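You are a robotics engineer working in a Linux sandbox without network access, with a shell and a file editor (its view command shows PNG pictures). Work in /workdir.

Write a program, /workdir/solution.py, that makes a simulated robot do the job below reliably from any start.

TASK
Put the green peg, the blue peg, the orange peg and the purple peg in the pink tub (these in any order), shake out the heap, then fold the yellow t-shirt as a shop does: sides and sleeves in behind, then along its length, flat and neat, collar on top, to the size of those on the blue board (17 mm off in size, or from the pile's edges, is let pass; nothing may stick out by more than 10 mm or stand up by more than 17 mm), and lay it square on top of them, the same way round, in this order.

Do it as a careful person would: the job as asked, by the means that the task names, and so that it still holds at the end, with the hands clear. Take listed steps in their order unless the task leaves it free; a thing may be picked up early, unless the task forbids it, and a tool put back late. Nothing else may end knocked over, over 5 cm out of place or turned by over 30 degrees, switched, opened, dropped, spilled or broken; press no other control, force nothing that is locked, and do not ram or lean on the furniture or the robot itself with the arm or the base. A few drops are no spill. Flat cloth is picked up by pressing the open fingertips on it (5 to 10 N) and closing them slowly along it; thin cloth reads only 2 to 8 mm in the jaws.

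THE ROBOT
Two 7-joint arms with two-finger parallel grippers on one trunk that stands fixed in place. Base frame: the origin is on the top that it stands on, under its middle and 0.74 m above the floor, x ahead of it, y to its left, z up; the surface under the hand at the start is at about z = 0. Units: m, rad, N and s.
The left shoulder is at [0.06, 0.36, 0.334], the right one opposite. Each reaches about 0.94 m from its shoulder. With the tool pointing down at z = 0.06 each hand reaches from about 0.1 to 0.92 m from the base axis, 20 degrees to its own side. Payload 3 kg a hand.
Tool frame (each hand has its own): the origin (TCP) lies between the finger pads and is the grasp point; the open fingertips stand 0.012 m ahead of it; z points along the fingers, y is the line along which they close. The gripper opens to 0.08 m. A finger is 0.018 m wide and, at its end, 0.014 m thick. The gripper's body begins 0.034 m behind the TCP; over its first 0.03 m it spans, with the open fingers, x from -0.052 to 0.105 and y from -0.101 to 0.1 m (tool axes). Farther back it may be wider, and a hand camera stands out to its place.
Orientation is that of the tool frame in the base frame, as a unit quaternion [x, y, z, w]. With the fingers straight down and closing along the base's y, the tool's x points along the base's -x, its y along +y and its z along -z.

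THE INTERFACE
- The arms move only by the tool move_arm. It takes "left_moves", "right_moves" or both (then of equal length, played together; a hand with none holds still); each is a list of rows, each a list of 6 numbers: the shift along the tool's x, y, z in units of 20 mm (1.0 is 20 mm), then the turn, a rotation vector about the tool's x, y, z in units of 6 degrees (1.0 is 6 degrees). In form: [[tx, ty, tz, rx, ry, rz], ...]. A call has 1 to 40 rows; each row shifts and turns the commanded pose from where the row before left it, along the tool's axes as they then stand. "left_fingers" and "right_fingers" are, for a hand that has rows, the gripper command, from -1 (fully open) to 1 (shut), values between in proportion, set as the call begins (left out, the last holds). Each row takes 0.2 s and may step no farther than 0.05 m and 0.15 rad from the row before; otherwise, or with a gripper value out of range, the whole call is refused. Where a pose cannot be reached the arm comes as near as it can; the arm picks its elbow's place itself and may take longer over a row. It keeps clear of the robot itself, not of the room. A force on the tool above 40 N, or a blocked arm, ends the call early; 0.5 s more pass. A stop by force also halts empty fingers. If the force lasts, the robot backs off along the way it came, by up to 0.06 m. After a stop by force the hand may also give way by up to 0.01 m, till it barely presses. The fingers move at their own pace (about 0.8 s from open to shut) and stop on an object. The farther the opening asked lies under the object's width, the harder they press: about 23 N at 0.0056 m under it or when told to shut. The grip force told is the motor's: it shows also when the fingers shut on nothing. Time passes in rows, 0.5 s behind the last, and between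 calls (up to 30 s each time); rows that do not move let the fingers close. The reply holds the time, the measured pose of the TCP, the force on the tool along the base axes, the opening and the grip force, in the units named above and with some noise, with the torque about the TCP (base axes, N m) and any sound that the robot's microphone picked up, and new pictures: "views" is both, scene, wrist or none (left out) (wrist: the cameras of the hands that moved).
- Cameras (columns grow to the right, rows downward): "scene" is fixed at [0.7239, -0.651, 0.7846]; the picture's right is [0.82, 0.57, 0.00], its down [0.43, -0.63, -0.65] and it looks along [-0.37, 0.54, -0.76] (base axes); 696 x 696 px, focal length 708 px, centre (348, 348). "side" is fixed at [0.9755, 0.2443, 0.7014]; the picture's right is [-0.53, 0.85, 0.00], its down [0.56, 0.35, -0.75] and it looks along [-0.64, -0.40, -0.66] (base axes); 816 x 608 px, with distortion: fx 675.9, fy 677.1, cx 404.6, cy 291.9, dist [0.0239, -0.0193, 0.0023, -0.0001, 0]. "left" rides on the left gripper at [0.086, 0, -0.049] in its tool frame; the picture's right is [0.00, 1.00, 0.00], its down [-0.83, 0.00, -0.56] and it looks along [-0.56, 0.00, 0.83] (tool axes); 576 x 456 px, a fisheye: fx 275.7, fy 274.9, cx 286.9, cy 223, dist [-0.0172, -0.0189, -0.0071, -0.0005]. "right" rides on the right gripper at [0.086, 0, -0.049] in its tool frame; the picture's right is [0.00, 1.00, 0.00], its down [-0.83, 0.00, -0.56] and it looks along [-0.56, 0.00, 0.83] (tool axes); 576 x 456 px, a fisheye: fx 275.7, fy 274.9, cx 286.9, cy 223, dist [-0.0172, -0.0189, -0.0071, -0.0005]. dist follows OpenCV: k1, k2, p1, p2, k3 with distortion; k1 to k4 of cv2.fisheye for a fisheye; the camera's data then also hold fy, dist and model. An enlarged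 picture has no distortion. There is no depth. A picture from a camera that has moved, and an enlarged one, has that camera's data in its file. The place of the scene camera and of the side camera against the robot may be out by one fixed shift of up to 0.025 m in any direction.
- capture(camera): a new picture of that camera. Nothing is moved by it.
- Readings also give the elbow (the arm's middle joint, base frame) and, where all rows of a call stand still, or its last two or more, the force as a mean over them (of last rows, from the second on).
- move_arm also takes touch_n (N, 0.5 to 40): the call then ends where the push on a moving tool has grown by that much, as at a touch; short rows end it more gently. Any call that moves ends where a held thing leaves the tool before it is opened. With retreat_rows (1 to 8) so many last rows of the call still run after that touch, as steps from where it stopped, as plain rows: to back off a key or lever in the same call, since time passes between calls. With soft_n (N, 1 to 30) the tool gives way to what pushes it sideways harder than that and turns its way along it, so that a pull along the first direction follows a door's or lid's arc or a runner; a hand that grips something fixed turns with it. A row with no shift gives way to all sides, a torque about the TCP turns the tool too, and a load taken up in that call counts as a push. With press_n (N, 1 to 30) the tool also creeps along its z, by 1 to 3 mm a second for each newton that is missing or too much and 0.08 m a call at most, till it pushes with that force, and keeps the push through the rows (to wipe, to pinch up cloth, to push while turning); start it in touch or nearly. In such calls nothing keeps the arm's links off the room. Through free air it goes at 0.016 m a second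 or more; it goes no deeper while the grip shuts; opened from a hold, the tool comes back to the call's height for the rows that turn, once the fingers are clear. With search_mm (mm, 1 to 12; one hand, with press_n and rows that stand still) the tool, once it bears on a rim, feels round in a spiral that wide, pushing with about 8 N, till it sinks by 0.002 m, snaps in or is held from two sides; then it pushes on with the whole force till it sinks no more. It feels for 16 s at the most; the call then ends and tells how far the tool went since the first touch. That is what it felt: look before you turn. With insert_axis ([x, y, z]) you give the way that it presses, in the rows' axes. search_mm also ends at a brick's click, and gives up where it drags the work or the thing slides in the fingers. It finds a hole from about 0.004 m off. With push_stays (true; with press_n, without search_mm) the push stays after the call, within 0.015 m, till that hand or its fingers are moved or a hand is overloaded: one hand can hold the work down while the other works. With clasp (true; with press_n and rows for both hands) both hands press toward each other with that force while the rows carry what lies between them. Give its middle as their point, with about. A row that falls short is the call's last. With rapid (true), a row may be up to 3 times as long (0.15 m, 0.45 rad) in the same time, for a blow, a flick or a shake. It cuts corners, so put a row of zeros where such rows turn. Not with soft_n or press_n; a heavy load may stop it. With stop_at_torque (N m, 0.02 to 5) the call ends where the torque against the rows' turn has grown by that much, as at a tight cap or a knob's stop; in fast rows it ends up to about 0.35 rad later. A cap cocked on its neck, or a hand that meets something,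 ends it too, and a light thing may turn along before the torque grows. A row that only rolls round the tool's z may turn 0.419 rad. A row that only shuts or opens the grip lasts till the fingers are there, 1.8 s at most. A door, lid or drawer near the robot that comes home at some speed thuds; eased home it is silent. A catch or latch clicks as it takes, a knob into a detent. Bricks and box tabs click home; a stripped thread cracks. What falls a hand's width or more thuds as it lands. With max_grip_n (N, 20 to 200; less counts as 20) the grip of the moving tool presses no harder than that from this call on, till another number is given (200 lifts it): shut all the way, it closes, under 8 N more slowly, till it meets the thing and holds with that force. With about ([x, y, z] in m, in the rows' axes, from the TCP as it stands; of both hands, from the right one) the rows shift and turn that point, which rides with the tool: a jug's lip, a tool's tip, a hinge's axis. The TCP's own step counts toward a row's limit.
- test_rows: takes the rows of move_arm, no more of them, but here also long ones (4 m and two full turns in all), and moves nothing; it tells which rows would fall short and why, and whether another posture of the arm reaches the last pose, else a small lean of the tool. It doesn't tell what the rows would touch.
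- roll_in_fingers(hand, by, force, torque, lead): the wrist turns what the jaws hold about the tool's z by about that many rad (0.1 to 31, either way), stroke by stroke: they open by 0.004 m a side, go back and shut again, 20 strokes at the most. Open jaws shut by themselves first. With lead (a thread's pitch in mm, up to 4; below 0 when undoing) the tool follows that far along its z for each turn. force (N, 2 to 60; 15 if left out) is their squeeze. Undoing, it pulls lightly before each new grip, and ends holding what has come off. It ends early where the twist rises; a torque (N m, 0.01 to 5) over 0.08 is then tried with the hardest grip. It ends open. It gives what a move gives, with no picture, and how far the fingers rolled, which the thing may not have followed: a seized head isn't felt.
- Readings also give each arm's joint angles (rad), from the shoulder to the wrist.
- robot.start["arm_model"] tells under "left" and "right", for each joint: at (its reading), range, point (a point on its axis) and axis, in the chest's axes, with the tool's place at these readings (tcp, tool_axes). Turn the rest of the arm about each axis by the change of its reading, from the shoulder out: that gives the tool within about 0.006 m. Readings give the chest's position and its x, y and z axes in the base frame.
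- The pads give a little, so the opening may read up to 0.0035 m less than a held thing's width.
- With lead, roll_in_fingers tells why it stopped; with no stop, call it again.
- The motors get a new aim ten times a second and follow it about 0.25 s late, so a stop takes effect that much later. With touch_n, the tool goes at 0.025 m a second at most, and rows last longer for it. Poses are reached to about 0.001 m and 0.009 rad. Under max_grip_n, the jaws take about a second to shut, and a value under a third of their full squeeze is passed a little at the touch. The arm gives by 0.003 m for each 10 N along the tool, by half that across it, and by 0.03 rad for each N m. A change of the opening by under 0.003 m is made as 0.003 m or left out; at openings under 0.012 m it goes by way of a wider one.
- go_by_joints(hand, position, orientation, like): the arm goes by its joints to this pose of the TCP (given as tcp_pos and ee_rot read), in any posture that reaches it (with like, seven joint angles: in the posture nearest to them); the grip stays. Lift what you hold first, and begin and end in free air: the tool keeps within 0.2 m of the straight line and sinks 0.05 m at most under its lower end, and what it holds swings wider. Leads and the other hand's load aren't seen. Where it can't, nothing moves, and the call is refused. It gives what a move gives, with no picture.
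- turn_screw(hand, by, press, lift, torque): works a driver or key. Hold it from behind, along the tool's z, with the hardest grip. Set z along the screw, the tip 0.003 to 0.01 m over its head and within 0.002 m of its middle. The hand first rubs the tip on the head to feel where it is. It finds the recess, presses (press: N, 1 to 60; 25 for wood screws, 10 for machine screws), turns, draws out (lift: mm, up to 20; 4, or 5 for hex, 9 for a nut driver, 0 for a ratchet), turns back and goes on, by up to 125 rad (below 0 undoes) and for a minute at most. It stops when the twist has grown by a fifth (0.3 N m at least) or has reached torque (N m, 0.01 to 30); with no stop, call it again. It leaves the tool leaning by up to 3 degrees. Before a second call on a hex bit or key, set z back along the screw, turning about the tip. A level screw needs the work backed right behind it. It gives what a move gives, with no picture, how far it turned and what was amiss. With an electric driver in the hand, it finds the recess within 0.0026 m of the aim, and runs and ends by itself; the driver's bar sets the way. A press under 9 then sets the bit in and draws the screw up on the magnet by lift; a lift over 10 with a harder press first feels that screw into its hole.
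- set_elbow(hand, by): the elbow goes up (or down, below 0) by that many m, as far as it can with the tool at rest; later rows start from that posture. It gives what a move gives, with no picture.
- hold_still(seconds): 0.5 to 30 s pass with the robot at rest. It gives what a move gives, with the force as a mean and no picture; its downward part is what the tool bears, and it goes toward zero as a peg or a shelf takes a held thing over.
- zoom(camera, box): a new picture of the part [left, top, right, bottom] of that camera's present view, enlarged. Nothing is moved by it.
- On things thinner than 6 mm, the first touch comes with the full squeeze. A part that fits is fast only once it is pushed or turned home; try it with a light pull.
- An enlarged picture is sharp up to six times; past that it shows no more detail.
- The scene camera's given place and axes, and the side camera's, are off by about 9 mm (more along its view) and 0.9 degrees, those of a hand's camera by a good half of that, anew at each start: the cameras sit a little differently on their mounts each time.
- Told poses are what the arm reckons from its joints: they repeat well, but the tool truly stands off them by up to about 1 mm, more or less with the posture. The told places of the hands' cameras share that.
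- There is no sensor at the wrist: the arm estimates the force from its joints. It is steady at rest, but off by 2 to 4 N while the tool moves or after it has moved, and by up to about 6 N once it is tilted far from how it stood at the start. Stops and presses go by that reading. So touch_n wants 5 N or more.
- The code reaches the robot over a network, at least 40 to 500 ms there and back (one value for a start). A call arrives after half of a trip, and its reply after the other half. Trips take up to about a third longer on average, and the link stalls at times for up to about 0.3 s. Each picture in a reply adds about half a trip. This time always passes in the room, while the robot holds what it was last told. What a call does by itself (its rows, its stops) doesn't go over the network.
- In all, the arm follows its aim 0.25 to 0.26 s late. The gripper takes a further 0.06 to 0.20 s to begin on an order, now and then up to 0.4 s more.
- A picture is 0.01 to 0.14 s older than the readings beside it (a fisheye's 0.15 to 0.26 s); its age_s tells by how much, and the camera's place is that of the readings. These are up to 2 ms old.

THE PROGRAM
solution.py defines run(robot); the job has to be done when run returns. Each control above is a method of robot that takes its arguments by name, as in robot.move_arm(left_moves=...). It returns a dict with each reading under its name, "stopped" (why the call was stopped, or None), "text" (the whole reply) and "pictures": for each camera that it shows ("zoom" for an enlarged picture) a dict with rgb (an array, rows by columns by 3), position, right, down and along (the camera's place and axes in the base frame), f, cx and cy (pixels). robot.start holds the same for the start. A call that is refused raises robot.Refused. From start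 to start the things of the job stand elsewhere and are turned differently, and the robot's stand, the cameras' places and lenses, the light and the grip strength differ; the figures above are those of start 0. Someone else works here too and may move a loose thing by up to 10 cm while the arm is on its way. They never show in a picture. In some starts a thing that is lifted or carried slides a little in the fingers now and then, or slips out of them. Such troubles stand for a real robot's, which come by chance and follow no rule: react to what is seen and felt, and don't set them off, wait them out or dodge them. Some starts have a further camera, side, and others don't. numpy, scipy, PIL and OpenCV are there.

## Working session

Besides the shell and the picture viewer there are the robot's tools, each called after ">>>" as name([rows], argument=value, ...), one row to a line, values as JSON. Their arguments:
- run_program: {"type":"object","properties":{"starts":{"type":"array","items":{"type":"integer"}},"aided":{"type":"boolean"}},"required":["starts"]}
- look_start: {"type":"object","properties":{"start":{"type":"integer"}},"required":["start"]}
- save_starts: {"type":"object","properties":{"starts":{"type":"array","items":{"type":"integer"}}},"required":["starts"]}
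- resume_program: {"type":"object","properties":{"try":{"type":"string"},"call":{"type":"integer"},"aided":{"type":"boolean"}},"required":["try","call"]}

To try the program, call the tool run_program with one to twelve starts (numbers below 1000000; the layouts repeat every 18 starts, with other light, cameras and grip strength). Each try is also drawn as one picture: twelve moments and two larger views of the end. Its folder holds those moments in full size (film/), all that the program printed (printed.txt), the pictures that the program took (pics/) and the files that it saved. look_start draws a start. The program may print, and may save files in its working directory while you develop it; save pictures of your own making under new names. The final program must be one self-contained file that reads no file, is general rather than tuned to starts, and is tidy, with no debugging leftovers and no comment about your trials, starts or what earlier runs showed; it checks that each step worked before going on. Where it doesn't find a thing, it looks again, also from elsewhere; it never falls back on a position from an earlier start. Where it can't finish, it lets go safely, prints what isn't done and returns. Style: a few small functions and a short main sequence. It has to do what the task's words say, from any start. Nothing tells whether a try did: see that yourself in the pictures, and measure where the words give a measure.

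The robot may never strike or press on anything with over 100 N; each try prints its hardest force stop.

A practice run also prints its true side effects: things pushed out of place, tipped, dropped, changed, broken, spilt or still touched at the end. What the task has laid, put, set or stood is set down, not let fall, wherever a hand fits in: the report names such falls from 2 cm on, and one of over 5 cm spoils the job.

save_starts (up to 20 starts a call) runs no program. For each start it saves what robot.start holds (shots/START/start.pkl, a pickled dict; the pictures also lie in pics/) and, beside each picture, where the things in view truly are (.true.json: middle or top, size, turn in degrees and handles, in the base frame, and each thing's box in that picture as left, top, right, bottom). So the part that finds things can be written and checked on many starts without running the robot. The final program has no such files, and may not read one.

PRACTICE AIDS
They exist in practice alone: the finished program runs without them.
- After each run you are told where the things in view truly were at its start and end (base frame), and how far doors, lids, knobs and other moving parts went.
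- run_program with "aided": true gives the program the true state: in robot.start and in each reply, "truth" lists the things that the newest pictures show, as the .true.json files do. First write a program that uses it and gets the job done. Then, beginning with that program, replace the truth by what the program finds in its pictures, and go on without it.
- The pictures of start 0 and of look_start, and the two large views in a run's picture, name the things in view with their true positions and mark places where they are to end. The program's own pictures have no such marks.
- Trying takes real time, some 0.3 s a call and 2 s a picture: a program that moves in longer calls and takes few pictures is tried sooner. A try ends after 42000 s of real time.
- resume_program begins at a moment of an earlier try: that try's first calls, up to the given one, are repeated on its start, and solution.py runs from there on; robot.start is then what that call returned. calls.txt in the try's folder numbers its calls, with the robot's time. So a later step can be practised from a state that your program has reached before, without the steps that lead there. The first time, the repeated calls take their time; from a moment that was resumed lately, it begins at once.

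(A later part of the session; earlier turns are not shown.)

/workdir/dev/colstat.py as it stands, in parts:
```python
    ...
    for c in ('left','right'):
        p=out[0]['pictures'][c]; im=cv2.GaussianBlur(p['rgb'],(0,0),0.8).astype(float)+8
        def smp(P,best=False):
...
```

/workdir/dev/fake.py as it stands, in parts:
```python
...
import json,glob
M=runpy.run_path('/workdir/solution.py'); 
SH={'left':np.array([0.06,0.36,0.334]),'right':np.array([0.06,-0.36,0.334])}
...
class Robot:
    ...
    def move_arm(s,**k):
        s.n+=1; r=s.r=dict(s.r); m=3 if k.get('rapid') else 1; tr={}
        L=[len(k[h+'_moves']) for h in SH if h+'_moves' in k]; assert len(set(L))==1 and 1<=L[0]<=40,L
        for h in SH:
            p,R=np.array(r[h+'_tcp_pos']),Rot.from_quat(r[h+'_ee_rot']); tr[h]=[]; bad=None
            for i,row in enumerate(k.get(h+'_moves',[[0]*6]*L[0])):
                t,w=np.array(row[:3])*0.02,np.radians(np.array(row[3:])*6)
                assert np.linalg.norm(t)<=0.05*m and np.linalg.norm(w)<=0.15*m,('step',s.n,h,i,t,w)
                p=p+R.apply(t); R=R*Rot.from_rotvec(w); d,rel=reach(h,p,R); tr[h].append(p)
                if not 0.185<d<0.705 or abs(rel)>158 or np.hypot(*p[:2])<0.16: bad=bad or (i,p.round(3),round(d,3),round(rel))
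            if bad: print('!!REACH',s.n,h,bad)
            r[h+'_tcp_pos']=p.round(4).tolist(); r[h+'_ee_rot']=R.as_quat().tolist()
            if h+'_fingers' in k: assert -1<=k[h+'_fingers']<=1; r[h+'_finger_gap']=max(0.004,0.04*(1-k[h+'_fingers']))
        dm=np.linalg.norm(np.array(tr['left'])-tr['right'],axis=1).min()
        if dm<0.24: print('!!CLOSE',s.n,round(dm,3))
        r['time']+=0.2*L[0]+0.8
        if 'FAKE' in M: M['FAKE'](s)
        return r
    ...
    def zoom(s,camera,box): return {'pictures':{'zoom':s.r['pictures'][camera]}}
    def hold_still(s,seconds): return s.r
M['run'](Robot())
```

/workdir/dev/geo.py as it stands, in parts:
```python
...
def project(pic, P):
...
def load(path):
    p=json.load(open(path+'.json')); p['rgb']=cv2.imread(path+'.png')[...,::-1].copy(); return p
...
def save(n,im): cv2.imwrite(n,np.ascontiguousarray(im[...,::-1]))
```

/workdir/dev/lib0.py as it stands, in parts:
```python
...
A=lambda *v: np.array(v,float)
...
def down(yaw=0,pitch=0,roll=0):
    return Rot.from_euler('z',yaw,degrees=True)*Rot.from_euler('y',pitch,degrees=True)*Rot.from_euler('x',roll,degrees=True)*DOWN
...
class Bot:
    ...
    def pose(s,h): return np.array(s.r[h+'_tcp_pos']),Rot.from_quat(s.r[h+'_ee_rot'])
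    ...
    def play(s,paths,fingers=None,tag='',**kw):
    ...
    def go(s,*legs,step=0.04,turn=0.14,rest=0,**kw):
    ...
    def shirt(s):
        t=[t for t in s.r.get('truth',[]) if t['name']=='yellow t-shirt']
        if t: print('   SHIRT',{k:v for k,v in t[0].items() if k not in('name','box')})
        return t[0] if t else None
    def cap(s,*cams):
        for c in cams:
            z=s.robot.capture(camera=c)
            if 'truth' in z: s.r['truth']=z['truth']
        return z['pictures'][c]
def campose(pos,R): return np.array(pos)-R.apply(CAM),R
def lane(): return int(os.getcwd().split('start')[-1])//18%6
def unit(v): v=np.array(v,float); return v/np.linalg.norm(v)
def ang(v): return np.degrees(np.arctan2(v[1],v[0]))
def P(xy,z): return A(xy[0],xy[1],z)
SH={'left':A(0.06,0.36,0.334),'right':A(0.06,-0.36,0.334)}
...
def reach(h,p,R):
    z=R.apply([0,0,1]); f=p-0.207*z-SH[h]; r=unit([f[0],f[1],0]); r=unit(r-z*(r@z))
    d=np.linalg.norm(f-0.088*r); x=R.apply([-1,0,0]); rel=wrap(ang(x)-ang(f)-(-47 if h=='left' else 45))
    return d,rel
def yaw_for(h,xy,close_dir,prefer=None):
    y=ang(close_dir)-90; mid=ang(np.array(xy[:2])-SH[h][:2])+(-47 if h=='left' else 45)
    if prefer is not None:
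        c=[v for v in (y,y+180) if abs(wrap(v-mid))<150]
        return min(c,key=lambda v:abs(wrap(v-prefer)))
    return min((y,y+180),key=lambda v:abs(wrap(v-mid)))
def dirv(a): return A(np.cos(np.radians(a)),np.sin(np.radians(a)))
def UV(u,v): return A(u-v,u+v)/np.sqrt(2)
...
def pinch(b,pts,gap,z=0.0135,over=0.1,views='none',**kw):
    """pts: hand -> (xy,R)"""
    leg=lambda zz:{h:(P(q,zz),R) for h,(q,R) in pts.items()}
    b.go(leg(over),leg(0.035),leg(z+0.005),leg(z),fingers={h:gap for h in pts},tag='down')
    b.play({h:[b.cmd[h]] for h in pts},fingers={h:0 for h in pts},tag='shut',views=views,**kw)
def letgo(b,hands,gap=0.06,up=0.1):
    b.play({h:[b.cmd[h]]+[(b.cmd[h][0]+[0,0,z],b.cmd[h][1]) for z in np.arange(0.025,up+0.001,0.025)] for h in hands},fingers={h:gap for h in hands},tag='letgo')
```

View /workdir/dev/v/a.jpg

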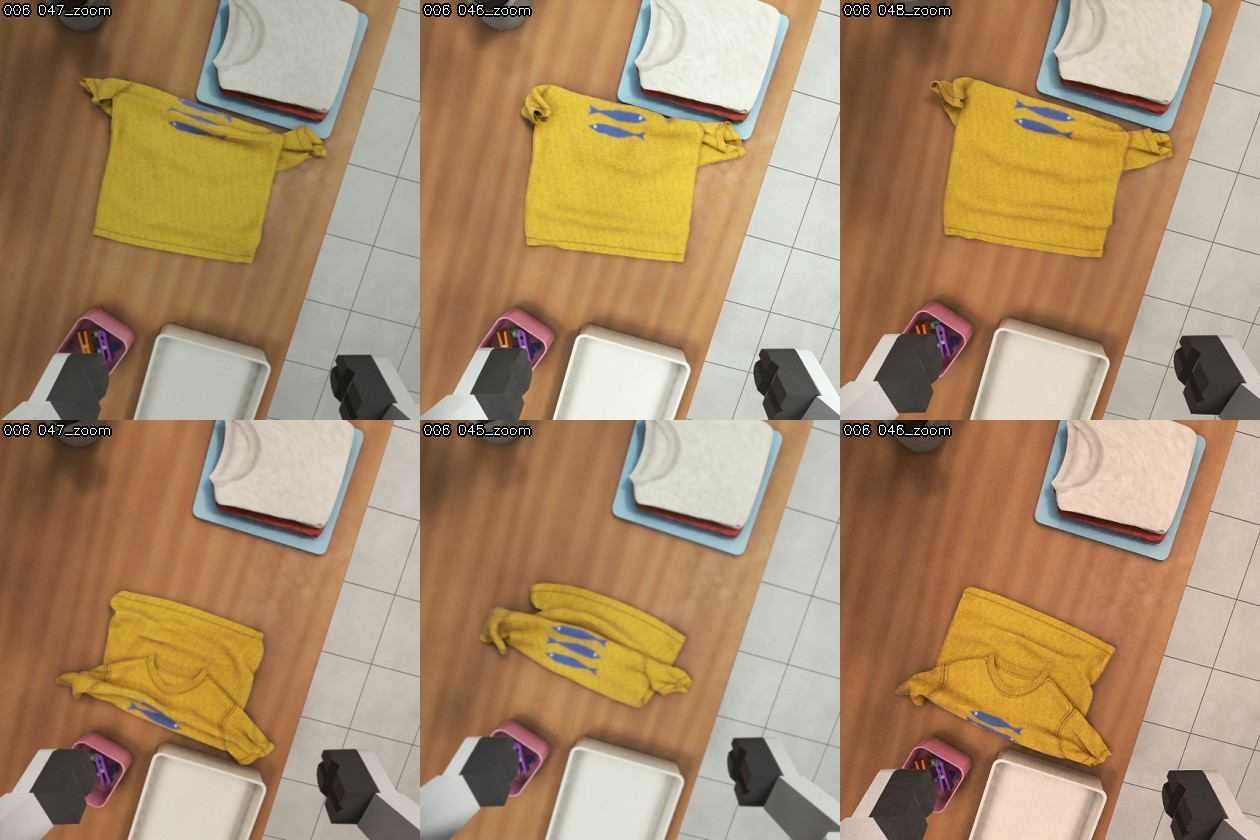

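```bash
cd /workdir; cat > dev/maps.py <<'E'
import sys,pickle,numpy as np,cv2
sys.path.insert(0,'dev'); from geo import *
res=0.0025; outs=[]
for n in (18,21,22,26,23,29):
    S=pickle.load(open(f'runs/004_start{n}/survey.pkl','rb'))
    r=S[0]; a=np.radians(0 if n==23 else 45)
    U,V=np.meshgrid(np.arange(-0.45,0.8,res),np.arange(-1.0,0.5,res) if n!=23 else np.arange(-0.6,0.9,res),indexing='ij')
    X=U*np.cos(a)-V*np.sin(a); Y=U*np.sin(a)+V*np.cos(a); Pw=np.dstack([X,Y,0*X]); ims=[]
    for h in('left','right'):
        p=r['pictures'][h]; u,v=project(p,Pw); ims.append(cv2.remap(p['rgb'],u.astype('f4'),v.astype('f4'),cv2.INTER_LINEAR))
    im=np.where((Y>-0.04)[...,None],ims[0],ims[1]).copy()
    for sy,c in((0.36,(255,0,0)),(-0.36,(0,0,255))):
        d=np.hypot(X-0.06,Y-sy)
        for rr in(0.28,0.79): im[abs(d-rr)<res*0.6]=c
    im[(abs(U*10-np.round(U*10))<res*5)&(abs(V*10-np.round(V*10))<res*15)]=255
    im[(abs(U*10-np.round(U*10))<res*15)&(abs(V*10-np.round(V*10))<res*5)]=255
    cv2.putText(im,str(n%18),(5,20),0,.7,(255,255,0),2); outs.append(im[:500,:600])
save('dev/v/a.jpg',np.vstack([np.hstack(outs[:3]),np.hstack(outs[3:])]))
E
python3 dev/maps.py
```

```text
(no output)
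```

View /workdir/dev/v/a.jpg

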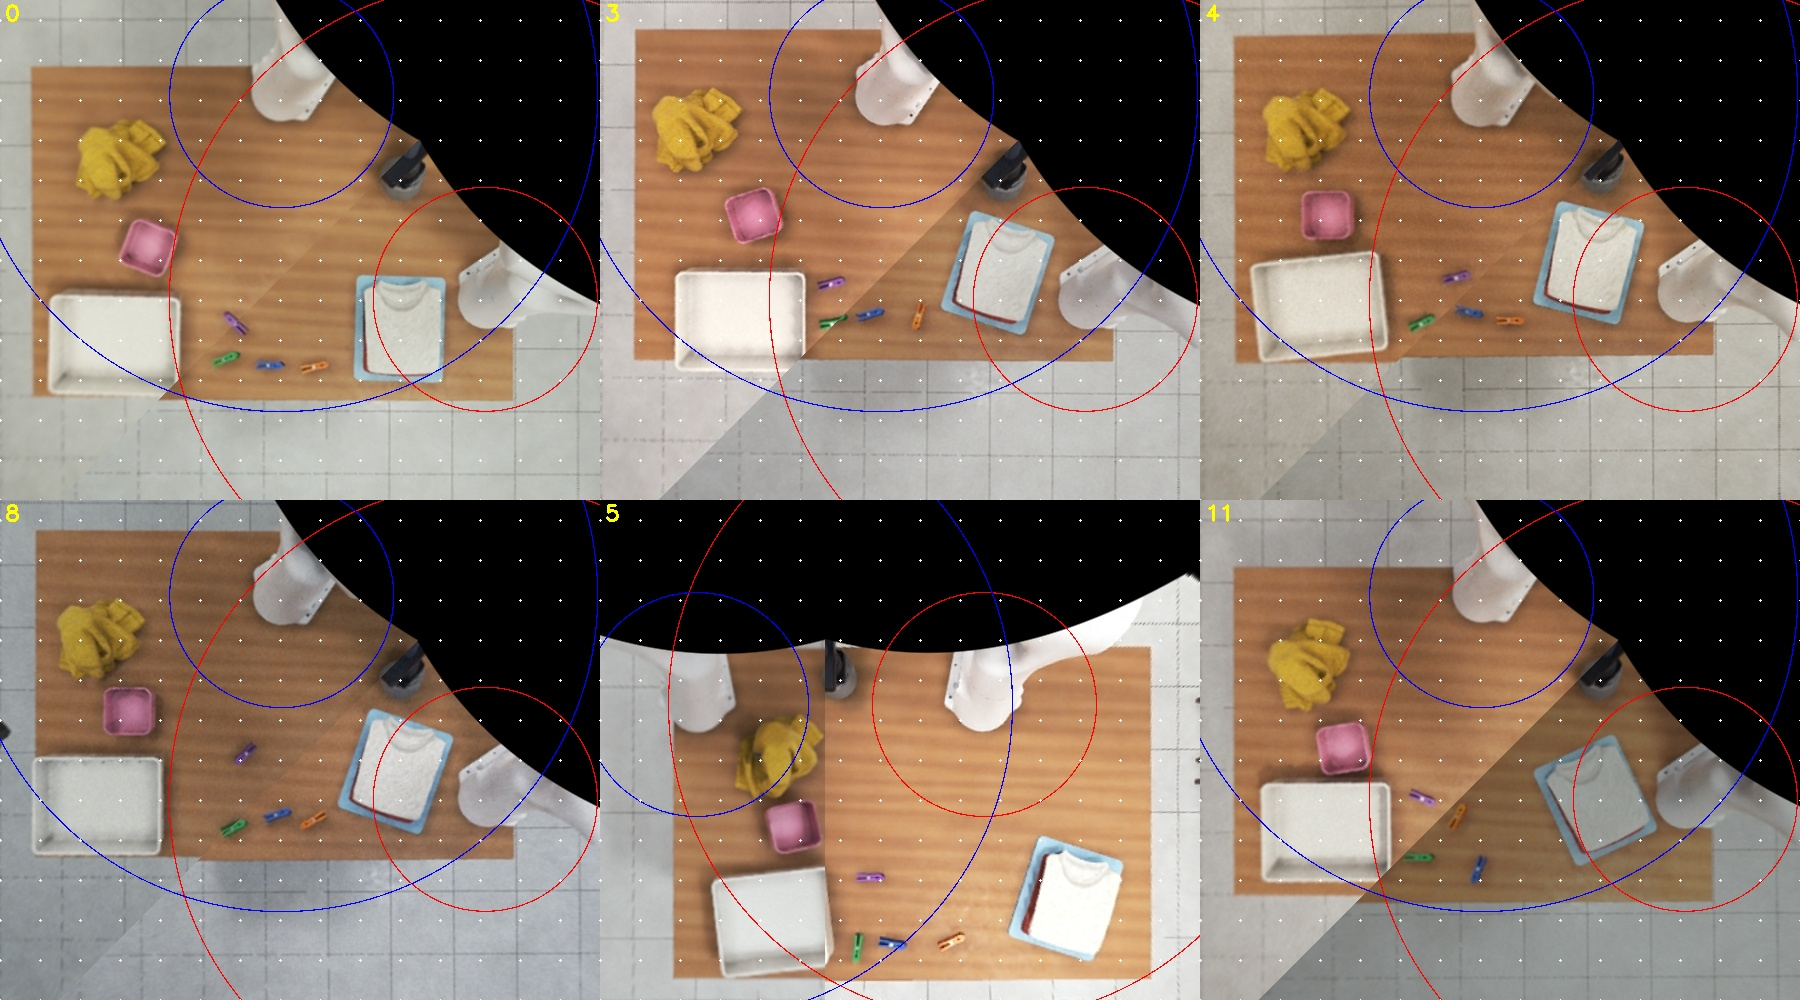

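```bash
cd /workdir; cat > dev/e6.py <<'E'
def trial(b,name,L,R_,lift=None):
    home={'left':(P(UV(0.42,-0.1),0.25),down(-90)),'right':(P(UV(0.1,-0.55),0.25),down(0))}
    b.go(home)
    up=lambda p,z:(P(p[0],z),p[1])
    out=[]
    for legs in ([{'left':up(L,0.15),'right':up(R_,0.15)},{'left':L,'right':R_}],)+(([lift],) if lift else ()):
        b.go(*legs,rest=1)
        e=[round(1000*np.linalg.norm(b.pose(h)[0]-legs[-1][h][0])) for h in('left','right')]
        why=[l[:90] for l in b.r['text'].split('\n') if 'hand' in l or 'arm ' in l]
        out.append((e,why[:1] if max(e)>4 else ''))
    if max(o[0][0]+o[0][1] for o in out)>8: LOG.write(b.r['text']+'\n')
    print(name,out,file=sys.__stdout__,flush=True)
    b.go({h:up(b.cmd[h],max(0.2,b.cmd[h][0][2])) for h in SH})
def run(robot):
    global LOG
    LOG=open('log.txt','w'); sys.stdout=LOG
    b=Bot(robot); k=lane(); z=0.04
    if k in(0,1,2):
        for th in ((165,180,195,210,225),(165,180,195,210,225),(15,0,-15,-30))[k]:
            M=UV(0.22,-0.36); d=dirv(th); l,r=M+d*0.14,M-d*0.14
            if k==1: yl,yr=yaw_for('left',l,d),yaw_for('right',r,d)
            else: yl,yr=th+180,th
            M2=UV(0.15,-0.33); t2=135 if k<2 else 45; d2=dirv(t2)
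            lift={'left':(P(M2+d2*0.14,0.48),down(yl+t2-th)),'right':(P(M2-d2*0.14,0.48),down(yr+t2-th))}
            trial(b,f'th{th}',(P(l,z),down(yl)),(P(r,z),down(yr)),lift)
    if k in(3,4):
        for w,pit in((0.2,0),(0.16,0),(0.13,0),(0.16,-15),(0.13,-15),(0.11,-20)) if k==3 else ((0.2,10),(0.16,10),(0.16,-25),(0.13,-25)):
            f=lambda u,zz:{'left':(P(UV(u,-0.33+w/2),zz),down(-45,pit)),'right':(P(UV(u,-0.33-w/2),zz),down(135,pit))}
            a=f(0.42,z+0.02); trial(b,f'w{w} p{pit}',a['left'],a['right'],f(0.04,z+0.02))
    if k==5:
        for u,yaw,pit in((0.05,45,0),(0.03,45,0),(0.0,45,15),(-0.02,45,25),(-0.05,45,35),(0.03,135,0),(0.0,225,-15)):
            trial(b,f'u{u} y{yaw} p{pit}',(P(UV(0.4,-0.33),z),down(-135)),(P(UV(u,-0.33),0.025),down(yaw,pit)))
        t=robot.test_rows(right_moves=[[0,0,-1,0,0,0],[0,60,0,0,0,0]]); print({a:c for a,c in t.items() if a!='pictures'},file=sys.__stdout__)
E
cat dev/lib0.py dev/e6.py > solution.py; python3 - <<'E'
exec(open('/workdir/dev/lib0.py').read())
print(down(0,20).apply([0,0,1]), down(0,0).apply([1,0,0]))
E
```

```text
[-0.34202014  0.         -0.93969262] [-1.  0.  0.]
```

>>> run_program(starts=[0,18,36,54,72,90], aided=true)

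```text
start 0: the program ran to its end; ended at 68 s after 20 calls; force stops 0; side effects: none; picture: runs/007_start0/film.png
truly, at the start (base frame, m): green peg middle [0.622, 0.008, 0.009], turned 157.0 degrees; tub top [0.553, -0.319, 0.004], turned 114.0 degrees; blue peg middle [0.556, 0.096, 0.009], turned 135.0 degrees; orange peg middle [0.479, 0.177, 0.009], turned 149.0 degrees; purple peg middle [0.545, -0.037, 0.009], turned -84.0 degrees; yellow t-shirt middle [0.464, -0.528, 0.032], its own corners (two of the hem, then the upper outer ends) [[0.522, -0.473, 0.001], [0.471, -0.526, 0.001], [0.362, -0.484, 0.001], [0.555, -0.551, 0.001]], the middle of its top edge [0.385, -0.565, 0.005], 21% lying open; pink tub middle [0.553, -0.319, 0.028], turned 114.0 degrees; washing basin middle [0.765, -0.215, 0.03], turned 133.0 degrees
truly, at the end (base frame, m): green peg middle [0.622, 0.008, 0.009], turned 157.0 degrees; tub top [0.553, -0.319, 0.004], turned 114.0 degrees; blue peg middle [0.556, 0.096, 0.009], turned 135.0 degrees; orange peg middle [0.479, 0.177, 0.009], turned 149.0 degrees; purple peg middle [0.545, -0.037, 0.009], turned -84.0 degrees; yellow t-shirt middle [0.464, -0.528, 0.032], its own corners (two of the hem, then the upper outer ends) [[0.522, -0.473, 0.001], [0.471, -0.526, 0.001], [0.362, -0.484, 0.001], [0.555, -0.551, 0.001]], the middle of its top edge [0.385, -0.565, 0.005], 21% lying open
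th165 [([1, 0], ''), ([1, 1], '')]
th180 [([2, 2], ''), ([2, 1], '')]
th195 [([1, 2], ''), ([2, 1], '')]
th210 [([209, 180], ['left hand out of reach, approached as far as the arm can: row 16 (row 16: the arm would me']), ([2, 2], '')]
th225 [([183, 165], ['left hand out of reach, approached as far as the arm can: row 21 (row 21: the arm would me']), ([1, 1], '')]

start 18: the program ran to its end; ended at 52 s after 20 calls; force stops 0; side effects: none; picture: runs/007_start18/film.png
truly, at the start (base frame, m): green peg middle [0.622, 0.008, 0.009], turned 157.0 degrees; tub top [0.553, -0.319, 0.004], turned 114.0 degrees; blue peg middle [0.556, 0.096, 0.009], turned 135.0 degrees; orange peg middle [0.479, 0.177, 0.009], turned 149.0 degrees; purple peg middle [0.545, -0.037, 0.009], turned -84.0 degrees; yellow t-shirt middle [0.464, -0.528, 0.032], its own corners (two of the hem, then the upper outer ends) [[0.522, -0.473, 0.001], [0.471, -0.526, 0.001], [0.362, -0.484, 0.001], [0.555, -0.551, 0.001]], the middle of its top edge [0.385, -0.565, 0.005], 21% lying open; pink tub middle [0.553, -0.319, 0.028], turned 114.0 degrees; folded white t-shirt middle [0.262, 0.258, 0.039], turned 135.0 degrees; folded red t-shirt middle [0.264, 0.258, 0.018], turned 132.0 degrees; laundry board middle [0.266, 0.258, 0.004], turned 133.0 degrees
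truly, at the end (base frame, m): green peg middle [0.622, 0.008, 0.009], turned 157.0 degrees; tub top [0.553, -0.319, 0.004], turned 114.0 degrees; blue peg middle [0.556, 0.096, 0.009], turned 135.0 degrees; orange peg middle [0.479, 0.177, 0.009], turned 149.0 degrees; purple peg middle [0.545, -0.037, 0.009], turned -84.0 degrees; yellow t-shirt middle [0.464, -0.528, 0.032], its own corners (two of the hem, then the upper outer ends) [[0.522, -0.473, 0.001], [0.471, -0.526, 0.001], [0.362, -0.484, 0.001], [0.555, -0.551, 0.001]], the middle of its top edge [0.385, -0.565, 0.005], 21% lying open
th165 [([2, 1], ''), ([1, 1], '')]
th180 [([2, 1], ''), ([2, 1], '')]
th195 [([2, 2], ''), ([1, 2], '')]
th210 [([191, 158], ['left hand out of reach, approached as far as the arm can: row 11 (row 11: the arm would me']), ([252, 251], ['left hand out of reach, approached as far as the arm can: row 2 (row 2: the arm would meet'])]
th225 [([236, 190], ['left hand out of reach, approached as far as the arm can: row 10 (row 10: the arm would me']), ([2, 2], '')]

start 36: the program ran to its end; ended at 47 s after 16 calls; force stops 0; side effects: none; picture: runs/007_start36/film.png
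truly, at the start (base frame, m): green peg middle [0.622, 0.008, 0.009], turned 157.0 degrees; tub top [0.553, -0.319, 0.004], turned 114.0 degrees; blue peg middle [0.556, 0.096, 0.009], turned 135.0 degrees; orange peg middle [0.479, 0.177, 0.009], turned 149.0 degrees; purple peg middle [0.545, -0.037, 0.009], turned -84.0 degrees; yellow t-shirt middle [0.464, -0.528, 0.032], its own corners (two of the hem, then the upper outer ends) [[0.522, -0.473, 0.001], [0.471, -0.526, 0.001], [0.362, -0.484, 0.001], [0.555, -0.551, 0.001]], the middle of its top edge [0.385, -0.565, 0.005], 21% lying open; pink tub middle [0.553, -0.319, 0.028], turned 114.0 degrees; folded white t-shirt middle [0.262, 0.258, 0.039], turned 135.0 degrees
truly, at the end (base frame, m): green peg middle [0.622, 0.008, 0.009], turned 157.0 degrees; tub top [0.553, -0.319, 0.004], turned 114.0 degrees; blue peg middle [0.556, 0.096, 0.009], turned 135.0 degrees; orange peg middle [0.479, 0.177, 0.009], turned 149.0 degrees; purple peg middle [0.545, -0.037, 0.009], turned -84.0 degrees; yellow t-shirt middle [0.464, -0.528, 0.032], its own corners (two of the hem, then the upper outer ends) [[0.522, -0.473, 0.001], [0.471, -0.526, 0.001], [0.362, -0.484, 0.001], [0.555, -0.551, 0.001]], the middle of its top edge [0.385, -0.565, 0.005], 21% lying open
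th15 [([2, 1], ''), ([1, 2], '')]
th0 [([1, 1], ''), ([2, 1], '')]
th-15 [([1, 1], ''), ([3, 2], '')]
th-30 [([150, 131], ['left hand out of reach, approached as far as the arm can: row 13 (row 13: joint 1 at its e']), ([1, 2], '')]

start 54: the program ran to its end; ended at 75 s after 24 calls; force stops 0; side effects: none; picture: runs/007_start54/film.png
truly, at the start (base frame, m): green peg middle [0.622, 0.008, 0.009], turned 157.0 degrees; tub top [0.553, -0.319, 0.004], turned 114.0 degrees; blue peg middle [0.556, 0.096, 0.009], turned 135.0 degrees; orange peg middle [0.479, 0.177, 0.009], turned 149.0 degrees; purple peg middle [0.545, -0.037, 0.009], turned -84.0 degrees; yellow t-shirt middle [0.464, -0.528, 0.032], its own corners (two of the hem, then the upper outer ends) [[0.522, -0.473, 0.001], [0.471, -0.526, 0.001], [0.362, -0.484, 0.001], [0.555, -0.551, 0.001]], the middle of its top edge [0.385, -0.565, 0.005], 21% lying open; pink tub middle [0.553, -0.319, 0.028], turned 114.0 degrees
truly, at the end (base frame, m): green peg middle [0.622, 0.008, 0.009], turned 157.0 degrees; tub top [0.553, -0.319, 0.004], turned 114.0 degrees; blue peg middle [0.556, 0.096, 0.009], turned 135.0 degrees; orange peg middle [0.479, 0.177, 0.009], turned 149.0 degrees; purple peg middle [0.545, -0.037, 0.009], turned -84.0 degrees; yellow t-shirt middle [0.464, -0.528, 0.032], its own corners (two of the hem, then the upper outer ends) [[0.522, -0.473, 0.001], [0.471, -0.526, 0.001], [0.362, -0.484, 0.001], [0.555, -0.551, 0.001]], the middle of its top edge [0.385, -0.565, 0.005], 21% lying open; pink tub middle [0.553, -0.319, 0.028], turned 114.0 degrees; folded white t-shirt middle [0.262, 0.258, 0.039], turned 135.0 degrees; folded red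 t-shirt middle [0.264, 0.258, 0.018], turned 132.0 degrees; laundry board middle [0.266, 0.258, 0.004], turned 133.0 degrees
w0.2 p0 [([2, 1], ''), ([1, 3], '')]
w0.16 p0 [([1, 1], ''), ([2, 21], ['right hand out of reach, approached as far as the arm can: row 8 (row 8: the arm would mee'])]
w0.13 p0 [([5, 2], []), ([22, 24], ['left hand out of reach, approached as far as the arm can: row 8 (row 8: the arm would meet'])]
w0.16 p-15 [([1, 1], ''), ([1, 2], '')]
w0.13 p-15 [([2, 2], ''), ([57, 47], ['left hand out of reach, approached as far as the arm can: row 7 (row 7: joint 1, 2 at its '])]
w0.11 p-20 [([1, 1], ''), ([54, 48], ['left hand out of reach, approached as far as the arm can: row 7 (row 7: joint 1, 2 at its '])]

start 72: the program ran to its end; ended at 46 s after 16 calls; force stops 0; side effects: none; picture: runs/007_start72/film.png
truly, at the start (base frame, m): green peg middle [0.622, 0.008, 0.009], turned 157.0 degrees; tub top [0.553, -0.319, 0.004], turned 114.0 degrees; blue peg middle [0.556, 0.096, 0.009], turned 135.0 degrees; orange peg middle [0.479, 0.177, 0.009], turned 149.0 degrees; purple peg middle [0.545, -0.037, 0.009], turned -84.0 degrees; yellow t-shirt middle [0.464, -0.528, 0.032], its own corners (two of the hem, then the upper outer ends) [[0.522, -0.473, 0.001], [0.471, -0.526, 0.001], [0.362, -0.484, 0.001], [0.555, -0.551, 0.001]], the middle of its top edge [0.385, -0.565, 0.005], 21% lying open; pink tub middle [0.553, -0.319, 0.028], turned 114.0 degrees
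truly, at the end (base frame, m): green peg middle [0.622, 0.008, 0.009], turned 157.0 degrees; tub top [0.553, -0.319, 0.004], turned 114.0 degrees; blue peg middle [0.556, 0.096, 0.009], turned 135.0 degrees; orange peg middle [0.479, 0.177, 0.009], turned 149.0 degrees; purple peg middle [0.545, -0.037, 0.009], turned -84.0 degrees; yellow t-shirt middle [0.464, -0.528, 0.032], its own corners (two of the hem, then the upper outer ends) [[0.522, -0.473, 0.001], [0.471, -0.526, 0.001], [0.362, -0.484, 0.001], [0.555, -0.551, 0.001]], the middle of its top edge [0.385, -0.565, 0.005], 21% lying open; pink tub middle [0.553, -0.319, 0.028], turned 114.0 degrees; folded white t-shirt middle [0.262, 0.258, 0.039], turned 135.0 degrees; folded red t-shirt middle [0.264, 0.258, 0.018], turned 132.0 degrees; laundry board middle [0.266, 0.258, 0.004], turned 133.0 degrees; washing basin middle [0.765, -0.215, 0.03], turned 133.0 degrees
w0.2 p10 [([1, 1], ''), ([2, 2], '')]
w0.16 p10 [([102, 107], ['right hand out of reach, approached as far as the arm can: row 16 (row 16: the arm would m']), ([113, 79], ['left hand out of reach, approached as far as the arm can: row 7 (row 7: the arm would meet'])]
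w0.16 p-25 [([1, 1], ''), ([2, 1], '')]
w0.13 p-25 [([1, 0], ''), ([185, 142], ['left hand out of reach, approached as far as the arm can: row 5 (row 5: the arm would meet'])]

start 90: the program ran to its end; ended at 54 s after 22 calls; force stops 0; side effects: none; picture: runs/007_start90/film.png
truly, at the start (base frame, m): green peg middle [0.622, 0.008, 0.009], turned 157.0 degrees; tub top [0.553, -0.319, 0.004], turned 114.0 degrees; blue peg middle [0.556, 0.096, 0.009], turned 135.0 degrees; orange peg middle [0.479, 0.177, 0.009], turned 149.0 degrees; purple peg middle [0.545, -0.037, 0.009], turned -84.0 degrees; yellow t-shirt middle [0.464, -0.528, 0.032], its own corners (two of the hem, then the upper outer ends) [[0.522, -0.473, 0.001], [0.471, -0.526, 0.001], [0.362, -0.484, 0.001], [0.555, -0.551, 0.001]], the middle of its top edge [0.385, -0.565, 0.005], 21% lying open; pink tub middle [0.553, -0.319, 0.028], turned 114.0 degrees; folded white t-shirt middle [0.262, 0.258, 0.039], turned 135.0 degrees
truly, at the end (base frame, m): green peg middle [0.622, 0.008, 0.009], turned 157.0 degrees; tub top [0.553, -0.319, 0.004], turned 114.0 degrees; blue peg middle [0.556, 0.096, 0.009], turned 135.0 degrees; orange peg middle [0.479, 0.177, 0.009], turned 149.0 degrees; purple peg middle [0.545, -0.037, 0.009], turned -84.0 degrees; yellow t-shirt middle [0.464, -0.528, 0.032], its own corners (two of the hem, then the upper outer ends) [[0.522, -0.473, 0.001], [0.471, -0.526, 0.001], [0.362, -0.484, 0.001], [0.555, -0.551, 0.001]], the middle of its top edge [0.385, -0.565, 0.005], 21% lying open; folded white t-shirt middle [0.262, 0.258, 0.039], turned 135.0 degrees; pink tub middle [0.553, -0.319, 0.028], turned 114.0 degrees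; folded red t-shirt middle [0.264, 0.258, 0.018], turned 132.0 degrees; laundry board middle [0.266, 0.258, 0.004], turned 133.0 degrees; washing basin middle [0.765, -0.215, 0.03], turned 133.0 degrees
oached as far as the arm can: row 6 (row 6: joint 2, 4 at its'])]
u0.0 y45 p15 [([0, 1], '')]
u-0.02 y45 p25 [([2, 1], '')]
u-0.05 y45 p35 [([1, 2], '')]
u0.03 y135 p0 [([118, 136], ['right hand out of reach, approached as far as the arm can: row 15 (row 15: joint 2, 4 at i'])]
u0.0 y225 p-15 [([109, 127], ['right hand out of reach, approached as far as the arm can: row 27 (row 27: the arm would m'])]
{'stopped': None, 'text': 'right hand would fall short: row 2 (row 2: joint 7 at its end (1 is at the shoulder); short by 0.62 m and 0.0 rad; no clear posture reaches the last pose from here)', 'right hand would fall short': 'row 2 (row 2: joint 7 at its end (1 is at the shoulder); short by 0.62 m and 0.0 rad; no clear posture reaches the last pose from here)', 'truth': [{'name': 'green peg', 'centre': [0.622, 0.008, 0.009], 'size': [0.068, 0.018, 0.017], 'yaw': 157.0, 'tilt': 0, 'foot_top_z': [0.0, 0.017]}, {'name': 'tub', 'top': [0.553, -0.319, 0.004], 'size': [0.104, 0.104], 'yaw': 114.0}, {'name': 'blue peg', 'centre': [0.556, 0.096, 0.009], 'size': [0.068, 0.018, 0.017], 'yaw': 135.0, 'tilt': 0, 'foot_top_z': [0.0, 0.017]}, {'name': 'orange peg', 'centre': [0.479, 0.177, 0.009], 'size': [0.068, 0.018, 0.017], 'yaw': 149.0, 'tilt': 0, 'foot_top_z': [0.0, 0.017]}, {'name': 'purple peg', 'centre': [0.545, -0.037, 0.009], 'size': [0.068, 0.018, 0.017], 'yaw': -84.0, 'tilt': 0, 'foot_top_z': [0.0, 0.017]}, {'name': 'yellow t-shirt', 'centre': [0.464, -0.528, 0.032], 'corners': [[0.573, -0.501, 0.004], [0.35, -0.468, 0.009], [0.359, -0.559, 0.002], [0.582, -0.558, 0.003]], 'top_z':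 0.111, 'own_corners': [[0.522, -0.473, 0.001], [0.471, -0.526, 0.001], [0.362, -0.484, 0.001], [0.555, -0.551, 0.001]], 'lies_open': 0.21, 'neck': [0.385, -0.565, 0.005]}, {'name': 'folded white t-shirt', 'centre': [0.262, 0.258, 0.039], 'size': [0.189, 0.229, 0.021], 'yaw': 135.0, 'tilt': 0, 'foot_top_z': [0.029, 0.05]}, {'name': 'pink tub', 'centre': [0.553, -0.319, 0.028], 'size': [0.11, 0.11, 0.055], 'yaw': 114.0, 'tilt': 0, 'foot_top_z': [0.0, 0.055]}, {'name': 'folded red t-shirt', 'centre': [0.264, 0.258, 0.018], 'size': [0.189, 0.229, 0.021], 'yaw': 132.0, 'tilt': 0, 'foot_top_z': [0.006, 0.03]}, {'name': 'laundry board', 'centre': [0.266, 0.258, 0.004], 'size': [0.22, 0.26, 0.008], 'yaw': 133.0, 'tilt': 0, 'foot_top_z': [0.0, 0.008]}, {'name': 'washing basin', 'centre': [0.765, -0.215, 0.03], 'size': [0.29, 0.22, 0.06], 'yaw': 133.0, 'tilt': 0, 'foot_top_z': [0.0, 0.06]}]}
```

```bash
cd /workdir
cat > dev/e7.py <<'E'
def shake(b,d):
    base=dict(b.cmd); d=P(d,0)
    seq=[d*0.05+[0,0,0.04],-d*0.04,d*0.05+[0,0,0.04],-d*0.03,d*0,d*0]
    b.play({h:[(base[h][0]+o,base[h][1]) for o in seq] for h in base},rapid=True,tag='shake')
def look(b,c,z=0.56):
    b.go({'left':(P(b.cmd['left'][0],0.2),None),'right':(P(b.cmd['right'][0],0.2),None)},{'left':campose(P(c+[0.0,0.05],z),down(-45,26)),'right':((0.35,-0.55,0.3),down(30))},rest=1,views='both',tag='look')
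    t=b.shirt(); b.robot.zoom(camera='left',box=[150,70,420,300])
    return t
def pair(M,th,w,z,yl,yr,pit=0):
    return {'left':(P(M+dirv(th)*w/2,z),down(yl,pit)),'right':(P(M-dirv(th)*w/2,z),down(yr,pit))}
def run(robot):
    out=sys.stdout; sys.stdout=open('log.txt','w'); t0=time.time()
    b=Bot(robot); k=lane(); b.cap('left'); t=b.shirt()
    c=[A(*p[:2]) for p in t['own_corners']]; M=(c[0]+c[1])/2; th=ang(c[1]-c[0]); ax=dirv(th+90); w=np.linalg.norm(c[1]-c[0])-0.03
    off=0 if k==0 else -90; kw={'max_grip_n':25}; gap=0.045
    pr=lambda M,th,z,ww=w:pair(M,th,ww,z,th-180-off,th+off)
    p=pr(M+ax*0.013,th,0); pinch(b,{h:(v[0],v[1]) for h,v in p.items()},gap,over=0.12,views='wrist',**kw)
    b.go(pr(M+ax*0.1,th,0.25,w-0.01),pr(UV(0.28,-0.27),th-20,0.5,w-0.01),tag='lift',views='scene'); b.shirt()
    M2=UV(0.18,-0.39); th=8; d=dirv(th+90)
    b.go(pr(M2+d*0.16,th,0.48,w-0.01),pr(M2+d*0.13,th,0.16,w-0.01),pr(M2,th,0.022,w-0.01),tag='put')
    letgo(b,['left','right'],0.05,0.1)
    b.go({'left':(P(UV(0.35,-0.15),0.2),down(-135)),'right':(P(UV(0.08,-0.5),0.2),down(45))},views='both',tag='swap'); t=b.shirt()
    c=[A(*p[:2]) for p in t['own_corners']]; M=(c[0]+c[1])/2; th=ang(c[0]-c[1])%360; ax=dirv(th-90); w1=np.linalg.norm(c[1]-c[0])-0.025
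    pr=lambda M,th,z,ww=w:pair(M,th,ww,z,th-180+off,th+off)
    p=pr(M+ax*0.013,th,0,w1); pinch(b,{h:(v[0],v[1]) for h,v in p.items()},gap,over=0.15,views='wrist',**kw)
    b.go(pr(M+ax*0.1,th-10,0.25,w-0.01),pr(UV(0.2,-0.33),135,0.52,w-0.01),tag='lift',views='scene'); b.shirt()
    shake(b,dirv(45))
    b.go(pr(UV(-0.04,-0.33),135,0.52,w-0.005),step=0.03,rest=2,views='both'); b.shirt()
    b.go(pr(UV(0.43,-0.33),135,0.03,w-0.005),pr(UV(0.44,-0.33),135,0.02,w-0.005),step=0.04,tag='lay')
    letgo(b,['left','right'],0.05,0.05)
    t=look(b,UV(0.22,-0.33)); print('flat',t,time.time()-t0,file=out)
    for side in (1,-1):
        c=[A(*p[:2]) for p in t['own_corners']]
        if side==1:
            M=(c[0]+c[1])/2; ax=unit(A(*t['neck'][:2])-M); e=A(ax[1],-ax[0])
        hem=max(c[:2],key=lambda q:side*(q@e)); cuff=max(c[2:],key=lambda q:side*(q@e))
        yaw=ang(e)
        g={'left':hem-side*e*0.013+ax*0.013,'right':cuff-side*e*0.022-ax*0.02}
        R={'left':down(yaw+180+(0 if k==0 else -90)),'right':down(yaw+(0 if k==0 else -90))}
        pinch(b,{h:(g[h],R[h]) for h in g},gap,over=0.12,views='wrist',**kw)
        r={h:side*((g[h]-M)@e)-0.09 for h in g}
        b.go(*[{h:(P(g[h]-side*e*r[h]*(1-np.cos(a)),0.0135+0.01*a/np.pi+0.75*r[h]*np.sin(a)),R[h]) for h in g} for a in np.linspace(0,np.pi,11)[1:]],tag='fold',views='scene')
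        letgo(b,['left','right'],0.04,0.05)
        t=look(b,UV(0.22,-0.33)); print('side',t,time.time()-t0,file=out)
E
cat dev/lib0.py dev/e7.py > solution.py
cat > dev/fk7.py <<'E'
import re
s=open('/workdir/solution.py').read()+'''
def FAKE(s):
    t=[t for t in s.r['truth'] if t['name']=='yellow t-shirt'][0]
    f=lambda *q:[[*UV(*p),0] for p in q]
    if s.n==7: t['own_corners']=[[*(UV(0.18,-0.39)-dirv(8)*0.15),0],[*(UV(0.18,-0.39)+dirv(8)*0.15),0]]
    if s.n==14: t['own_corners']=f((0.45,-0.17),(0.45,-0.49),(0.13,-0.55),(0.13,-0.11)); t['neck']=[*UV(0,-0.33),0]
'''
open('/tmp/sol_fk.py','w').write(s)
f=open('/workdir/dev/fake.py').read().replace('/workdir/solution.py','/tmp/sol_fk.py').replace("M['run'](Robot())","r=Robot(); [t for t in r.start['truth'] if t['name']=='yellow t-shirt'][0]['own_corners']=[[0.358, -0.211, 0.008], [0.564, 0.03, 0.002]]; M['run'](r)").replace("print('!!","print(file=sys.__stdout__,end=''); print('!!")
exec(f)
E
for n in 0 36; do python3 dev/fk7.py $n >/dev/null; grep -a '!!' /tmp/fk_start$n/log.txt; grep -ac . /tmp/fk_start$n/log.txt; done
```

```text
!!CLOSE 6 0.236
!!REACH 7 left (21, array([ 0.356, -0.193,  0.15 ]), np.float64(0.54), 158)
!!CLOSE 7 0.142
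!!REACH 8 left (0, array([ 0.356, -0.193,  0.014]), np.float64(0.551), 158)
!!CLOSE 9 0.205
!!REACH 15 right (4, array([ 0.292, -0.334,  0.231]), np.float64(0.179), 19)
38
!!REACH 3 right (11, array([ 0.268, -0.061,  0.5  ]), np.float64(0.464), -161)
!!REACH 4 right (38, array([ 0.244, -0.011,  0.48 ]), np.float64(0.468), 162)
!!REACH 5 right (0, array([ 0.244, -0.014,  0.434]), np.float64(0.433), 171)
!!REACH 6 right (8, array([ 0.265, -0.165,  0.025]), np.float64(0.22), -162)
!!REACH 7 right (0, array([ 0.266, -0.168,  0.022]), np.float64(0.22), -170)
!!REACH 8 right (0, array([ 0.276, -0.176,  0.127]), np.float64(0.195), -159)
!!CLOSE 8 0.236
!!CLOSE 9 0.232
!!REACH 17 right (4, array([ 0.292, -0.334,  0.231]), np.float64(0.179), -16)
43
```

```bash
cd /workdir; cat > dev/lib1.py <<'E'
def eased(h,p,R):
    """tilt just enough to bring the wrist into its range"""
    r=unit([*(p-SH[h])[:2],0]); ax=np.cross([0,0,1],r)
    for a in sorted(range(-50,51,2),key=abs):
        S=Rot.from_rotvec(ax*np.radians(a))*R
        if 0.225<reach(h,p,S)[0]<0.685: return S
    return R
_line0=_line
def _line(h,a,b,n):
    return [(p,eased(h,p,R) if p[2]>0.06 else R) for p,R in _line0(h,a,b,n)]
def best(h,pts):
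    """pts: [(xy,yaw)]; 0 or 180"""
    return min((0,180),key=lambda o:max(abs(reach(h,P(q,0.1),down(y+o))[1]) for q,y in pts))
def pairs(stops,off):
    """stops: [(M,th,w)] -> function giving both poses"""
    o={h:off+best(h,[(M+s*dirv(th)*w/2,th+off) for M,th,w in stops]) for h,s in(('left',1),('right',-1))}
    print('offsets',o)
    return lambda M,th,z,w:{h:(P(M+s*dirv(th)*w/2,z),down(th+o[h])) for h,s in(('left',1),('right',-1))}
def shake(b,d):
    base=dict(b.cmd); d=P(d,0)
    seq=[d*0.05+[0,0,0.04],-d*0.04,d*0.05+[0,0,0.04],-d*0.03,d*0,d*0]
    b.play({h:[(base[h][0]+o,base[h][1]) for o in seq] for h in base},rapid=True,tag='shake')
def look(b,c,z=0.56):
    b.go({'left':(P(b.cmd['left'][0],0.2),None),'right':(P(b.cmd['right'][0],0.2),None)},{'left':campose(P(c+[0.0,0.05],z),down(-45,26)),'right':((0.35,-0.55,0.3),down(30))},rest=1,views='both',tag='look')
    t=b.shirt(); b.robot.zoom(camera='left',box=[150,70,420,300])
    return t
E
cat > dev/e7.py <<'E'
def run(robot):
    out=sys.stdout; sys.stdout=open('log.txt','w'); t0=time.time()
    b=Bot(robot); k=lane(); b.cap('left'); t=b.shirt()
    c=[A(*p[:2]) for p in t['own_corners']]; M=(c[0]+c[1])/2; th=ang(c[1]-c[0]); ax=dirv(th+90); w=np.linalg.norm(c[1]-c[0])-0.03
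    off=0 if k==0 else -90; kw={'max_grip_n':25}; gap=0.045; M2=UV(0.2,-0.39)
    pr=pairs([(M,th,w),(M2,8,w)],off)
    pinch(b,pr(M+ax*0.013,th,0,w),gap,over=0.12,views='wrist',**kw)
    b.go(pr(M+ax*0.1,th,0.25,w-0.01),pr(UV(0.28,-0.27),th-20,0.5,w-0.01),tag='lift',views='scene'); b.shirt()
    th=8; d=dirv(th+90)
    b.go(pr(M2+d*0.16,th,0.48,w-0.01),pr(M2+d*0.13,th,0.16,w-0.01),pr(M2,th,0.022,w-0.01),tag='put')
    letgo(b,['left','right'],0.05,0.1)
    pr=pairs([(M2,188,w),(UV(0.43,-0.33),135,w),(UV(0,-0.33),135,w)],off)
    b.go({'left':(P(UV(0.38,-0.15),0.15),None),'right':(P(UV(0.07,-0.5),0.15),None)},{'left':(P(UV(0.2,-0.12),0.17),pr(M2,188,0,w)['left'][1]),'right':(P(UV(0.2,-0.58),0.17),pr(M2,188,0,w)['right'][1])},views='both',tag='swap'); t=b.shirt()
    c=[A(*p[:2]) for p in t['own_corners']]; M=(c[0]+c[1])/2; th=ang(c[0]-c[1])%360; ax=dirv(th-90); w1=np.linalg.norm(c[1]-c[0])-0.025
    pinch(b,pr(M+ax*0.013,th,0,w1),gap,over=0.15,views='wrist',**kw)
    b.go(pr(M+ax*0.1,th-10,0.25,w-0.01),pr(UV(0.2,-0.33),135,0.52,w-0.01),tag='lift',views='scene'); b.shirt()
    shake(b,dirv(45))
    b.go(pr(UV(-0.04,-0.33),135,0.52,w-0.005),step=0.03,rest=2,views='both'); b.shirt()
    b.go(pr(UV(0.43,-0.33),135,0.03,w-0.005),pr(UV(0.44,-0.33),135,0.02,w-0.005),step=0.04,tag='lay')
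    letgo(b,['left','right'],0.05,0.05)
    t=look(b,UV(0.22,-0.33)); print('flat',t,time.time()-t0,file=out)
    for side in (1,-1):
        c=[A(*p[:2]) for p in t['own_corners']]
        if side==1:
            M=(c[0]+c[1])/2; ax=unit(A(*t['neck'][:2])-M); e=A(ax[1],-ax[0])
        hem=max(c[:2],key=lambda q:side*(q@e)); cuff=max(c[2:],key=lambda q:side*(q@e))
        yaw=ang(e)+off
        g={'left':hem-side*e*0.013+ax*0.013,'right':cuff-side*e*0.022-ax*0.02}
        R={h:down(yaw+best(h,[(g[h],yaw)])) for h in g}
        pinch(b,{h:(g[h],R[h]) for h in g},gap,over=0.12,views='wrist',**kw)
        r={h:side*((g[h]-M)@e)-0.09 for h in g}
        b.go(*[{h:(P(g[h]-side*e*r[h]*(1-np.cos(a)),0.0135+0.01*a/np.pi+0.75*r[h]*np.sin(a)),R[h]) for h in g} for a in np.linspace(0,np.pi,11)[1:]],tag='fold',views='scene')
        letgo(b,['left','right'],0.04,0.05)
        t=look(b,UV(0.22,-0.33)); print('side',t['own_corners'],t['top_z'],time.time()-t0,file=out)
E
cat dev/lib0.py dev/lib1.py dev/e7.py > solution.py
cat > dev/fk7.py <<'E'
s=open('/workdir/solution.py').read()+'''
_pl=Bot.play
def pl(s,paths,fingers=None,tag='',**kw):
    r=_pl(s,paths,fingers,tag,**kw); t=[t for t in r['truth'] if t['name']=='yellow t-shirt'][0]
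    f=lambda *q:[[*UV(*p),0] for p in q]
    if tag=='put': t['own_corners']=[[*(UV(0.2,-0.39)-dirv(8)*0.15),0],[*(UV(0.2,-0.39)+dirv(8)*0.15),0]]
    if tag=='lay': t['own_corners']=f((0.45,-0.17),(0.45,-0.49),(0.13,-0.55),(0.13,-0.11)); t['neck']=[*UV(0,-0.33),0]
    return r
Bot.play=pl
'''
open('/tmp/sol_fk.py','w').write(s)
f=open('/workdir/dev/fake.py').read().replace('/workdir/solution.py','/tmp/sol_fk.py').replace("M['run'](Robot())","r=Robot(); [t for t in r.start['truth'] if t['name']=='yellow t-shirt'][0]['own_corners']=[[0.358, -0.211, 0.008], [0.564, 0.03, 0.002]]; M['run'](r)")
exec(f)
E
for n in 0 36; do python3 dev/fk7.py $n >/dev/null; grep -a -A1 '!!\|offsets' /tmp/fk_start$n/log.txt | cut -c1-100; tail -1 /tmp/fk_start$n/log.txt | cut -c1-40; done
```

```text
offsets {'left': 180, 'right': 0}
[4.8s real 0] down err{'left': [0.0, -0.0, 0.0], 'right': [0.0, -0.0, 0.0]}  l [0.5444, 0.027, 0.013
--
offsets {'left': 180, 'right': 0}
[21.0s real 0] swap err{'left': [0.0, 0.0, 0.0], 'right': [-0.0, 0.0, 0.0]}  l [0.2263, 0.0566, 0.17
   SHIRT {'centre': [0.464, -0.528, 0.03
offsets {'left': -90, 'right': 90}
[5.0s real 0] down err{'left': [0.0, -0.0, 0.0], 'right': [0.0, -0.0, 0.0]}  l [0.5444, 0.027, 0.013
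--
offsets {'left': 90, 'right': -90}
[17.6s real 0] swap err{'left': [0.0, 0.0, 0.0], 'right': [-0.0, 0.0, 0.0]}  l [0.2263, 0.0566, 0.17
   SHIRT {'centre': [0.464, -0.528, 0.03
```

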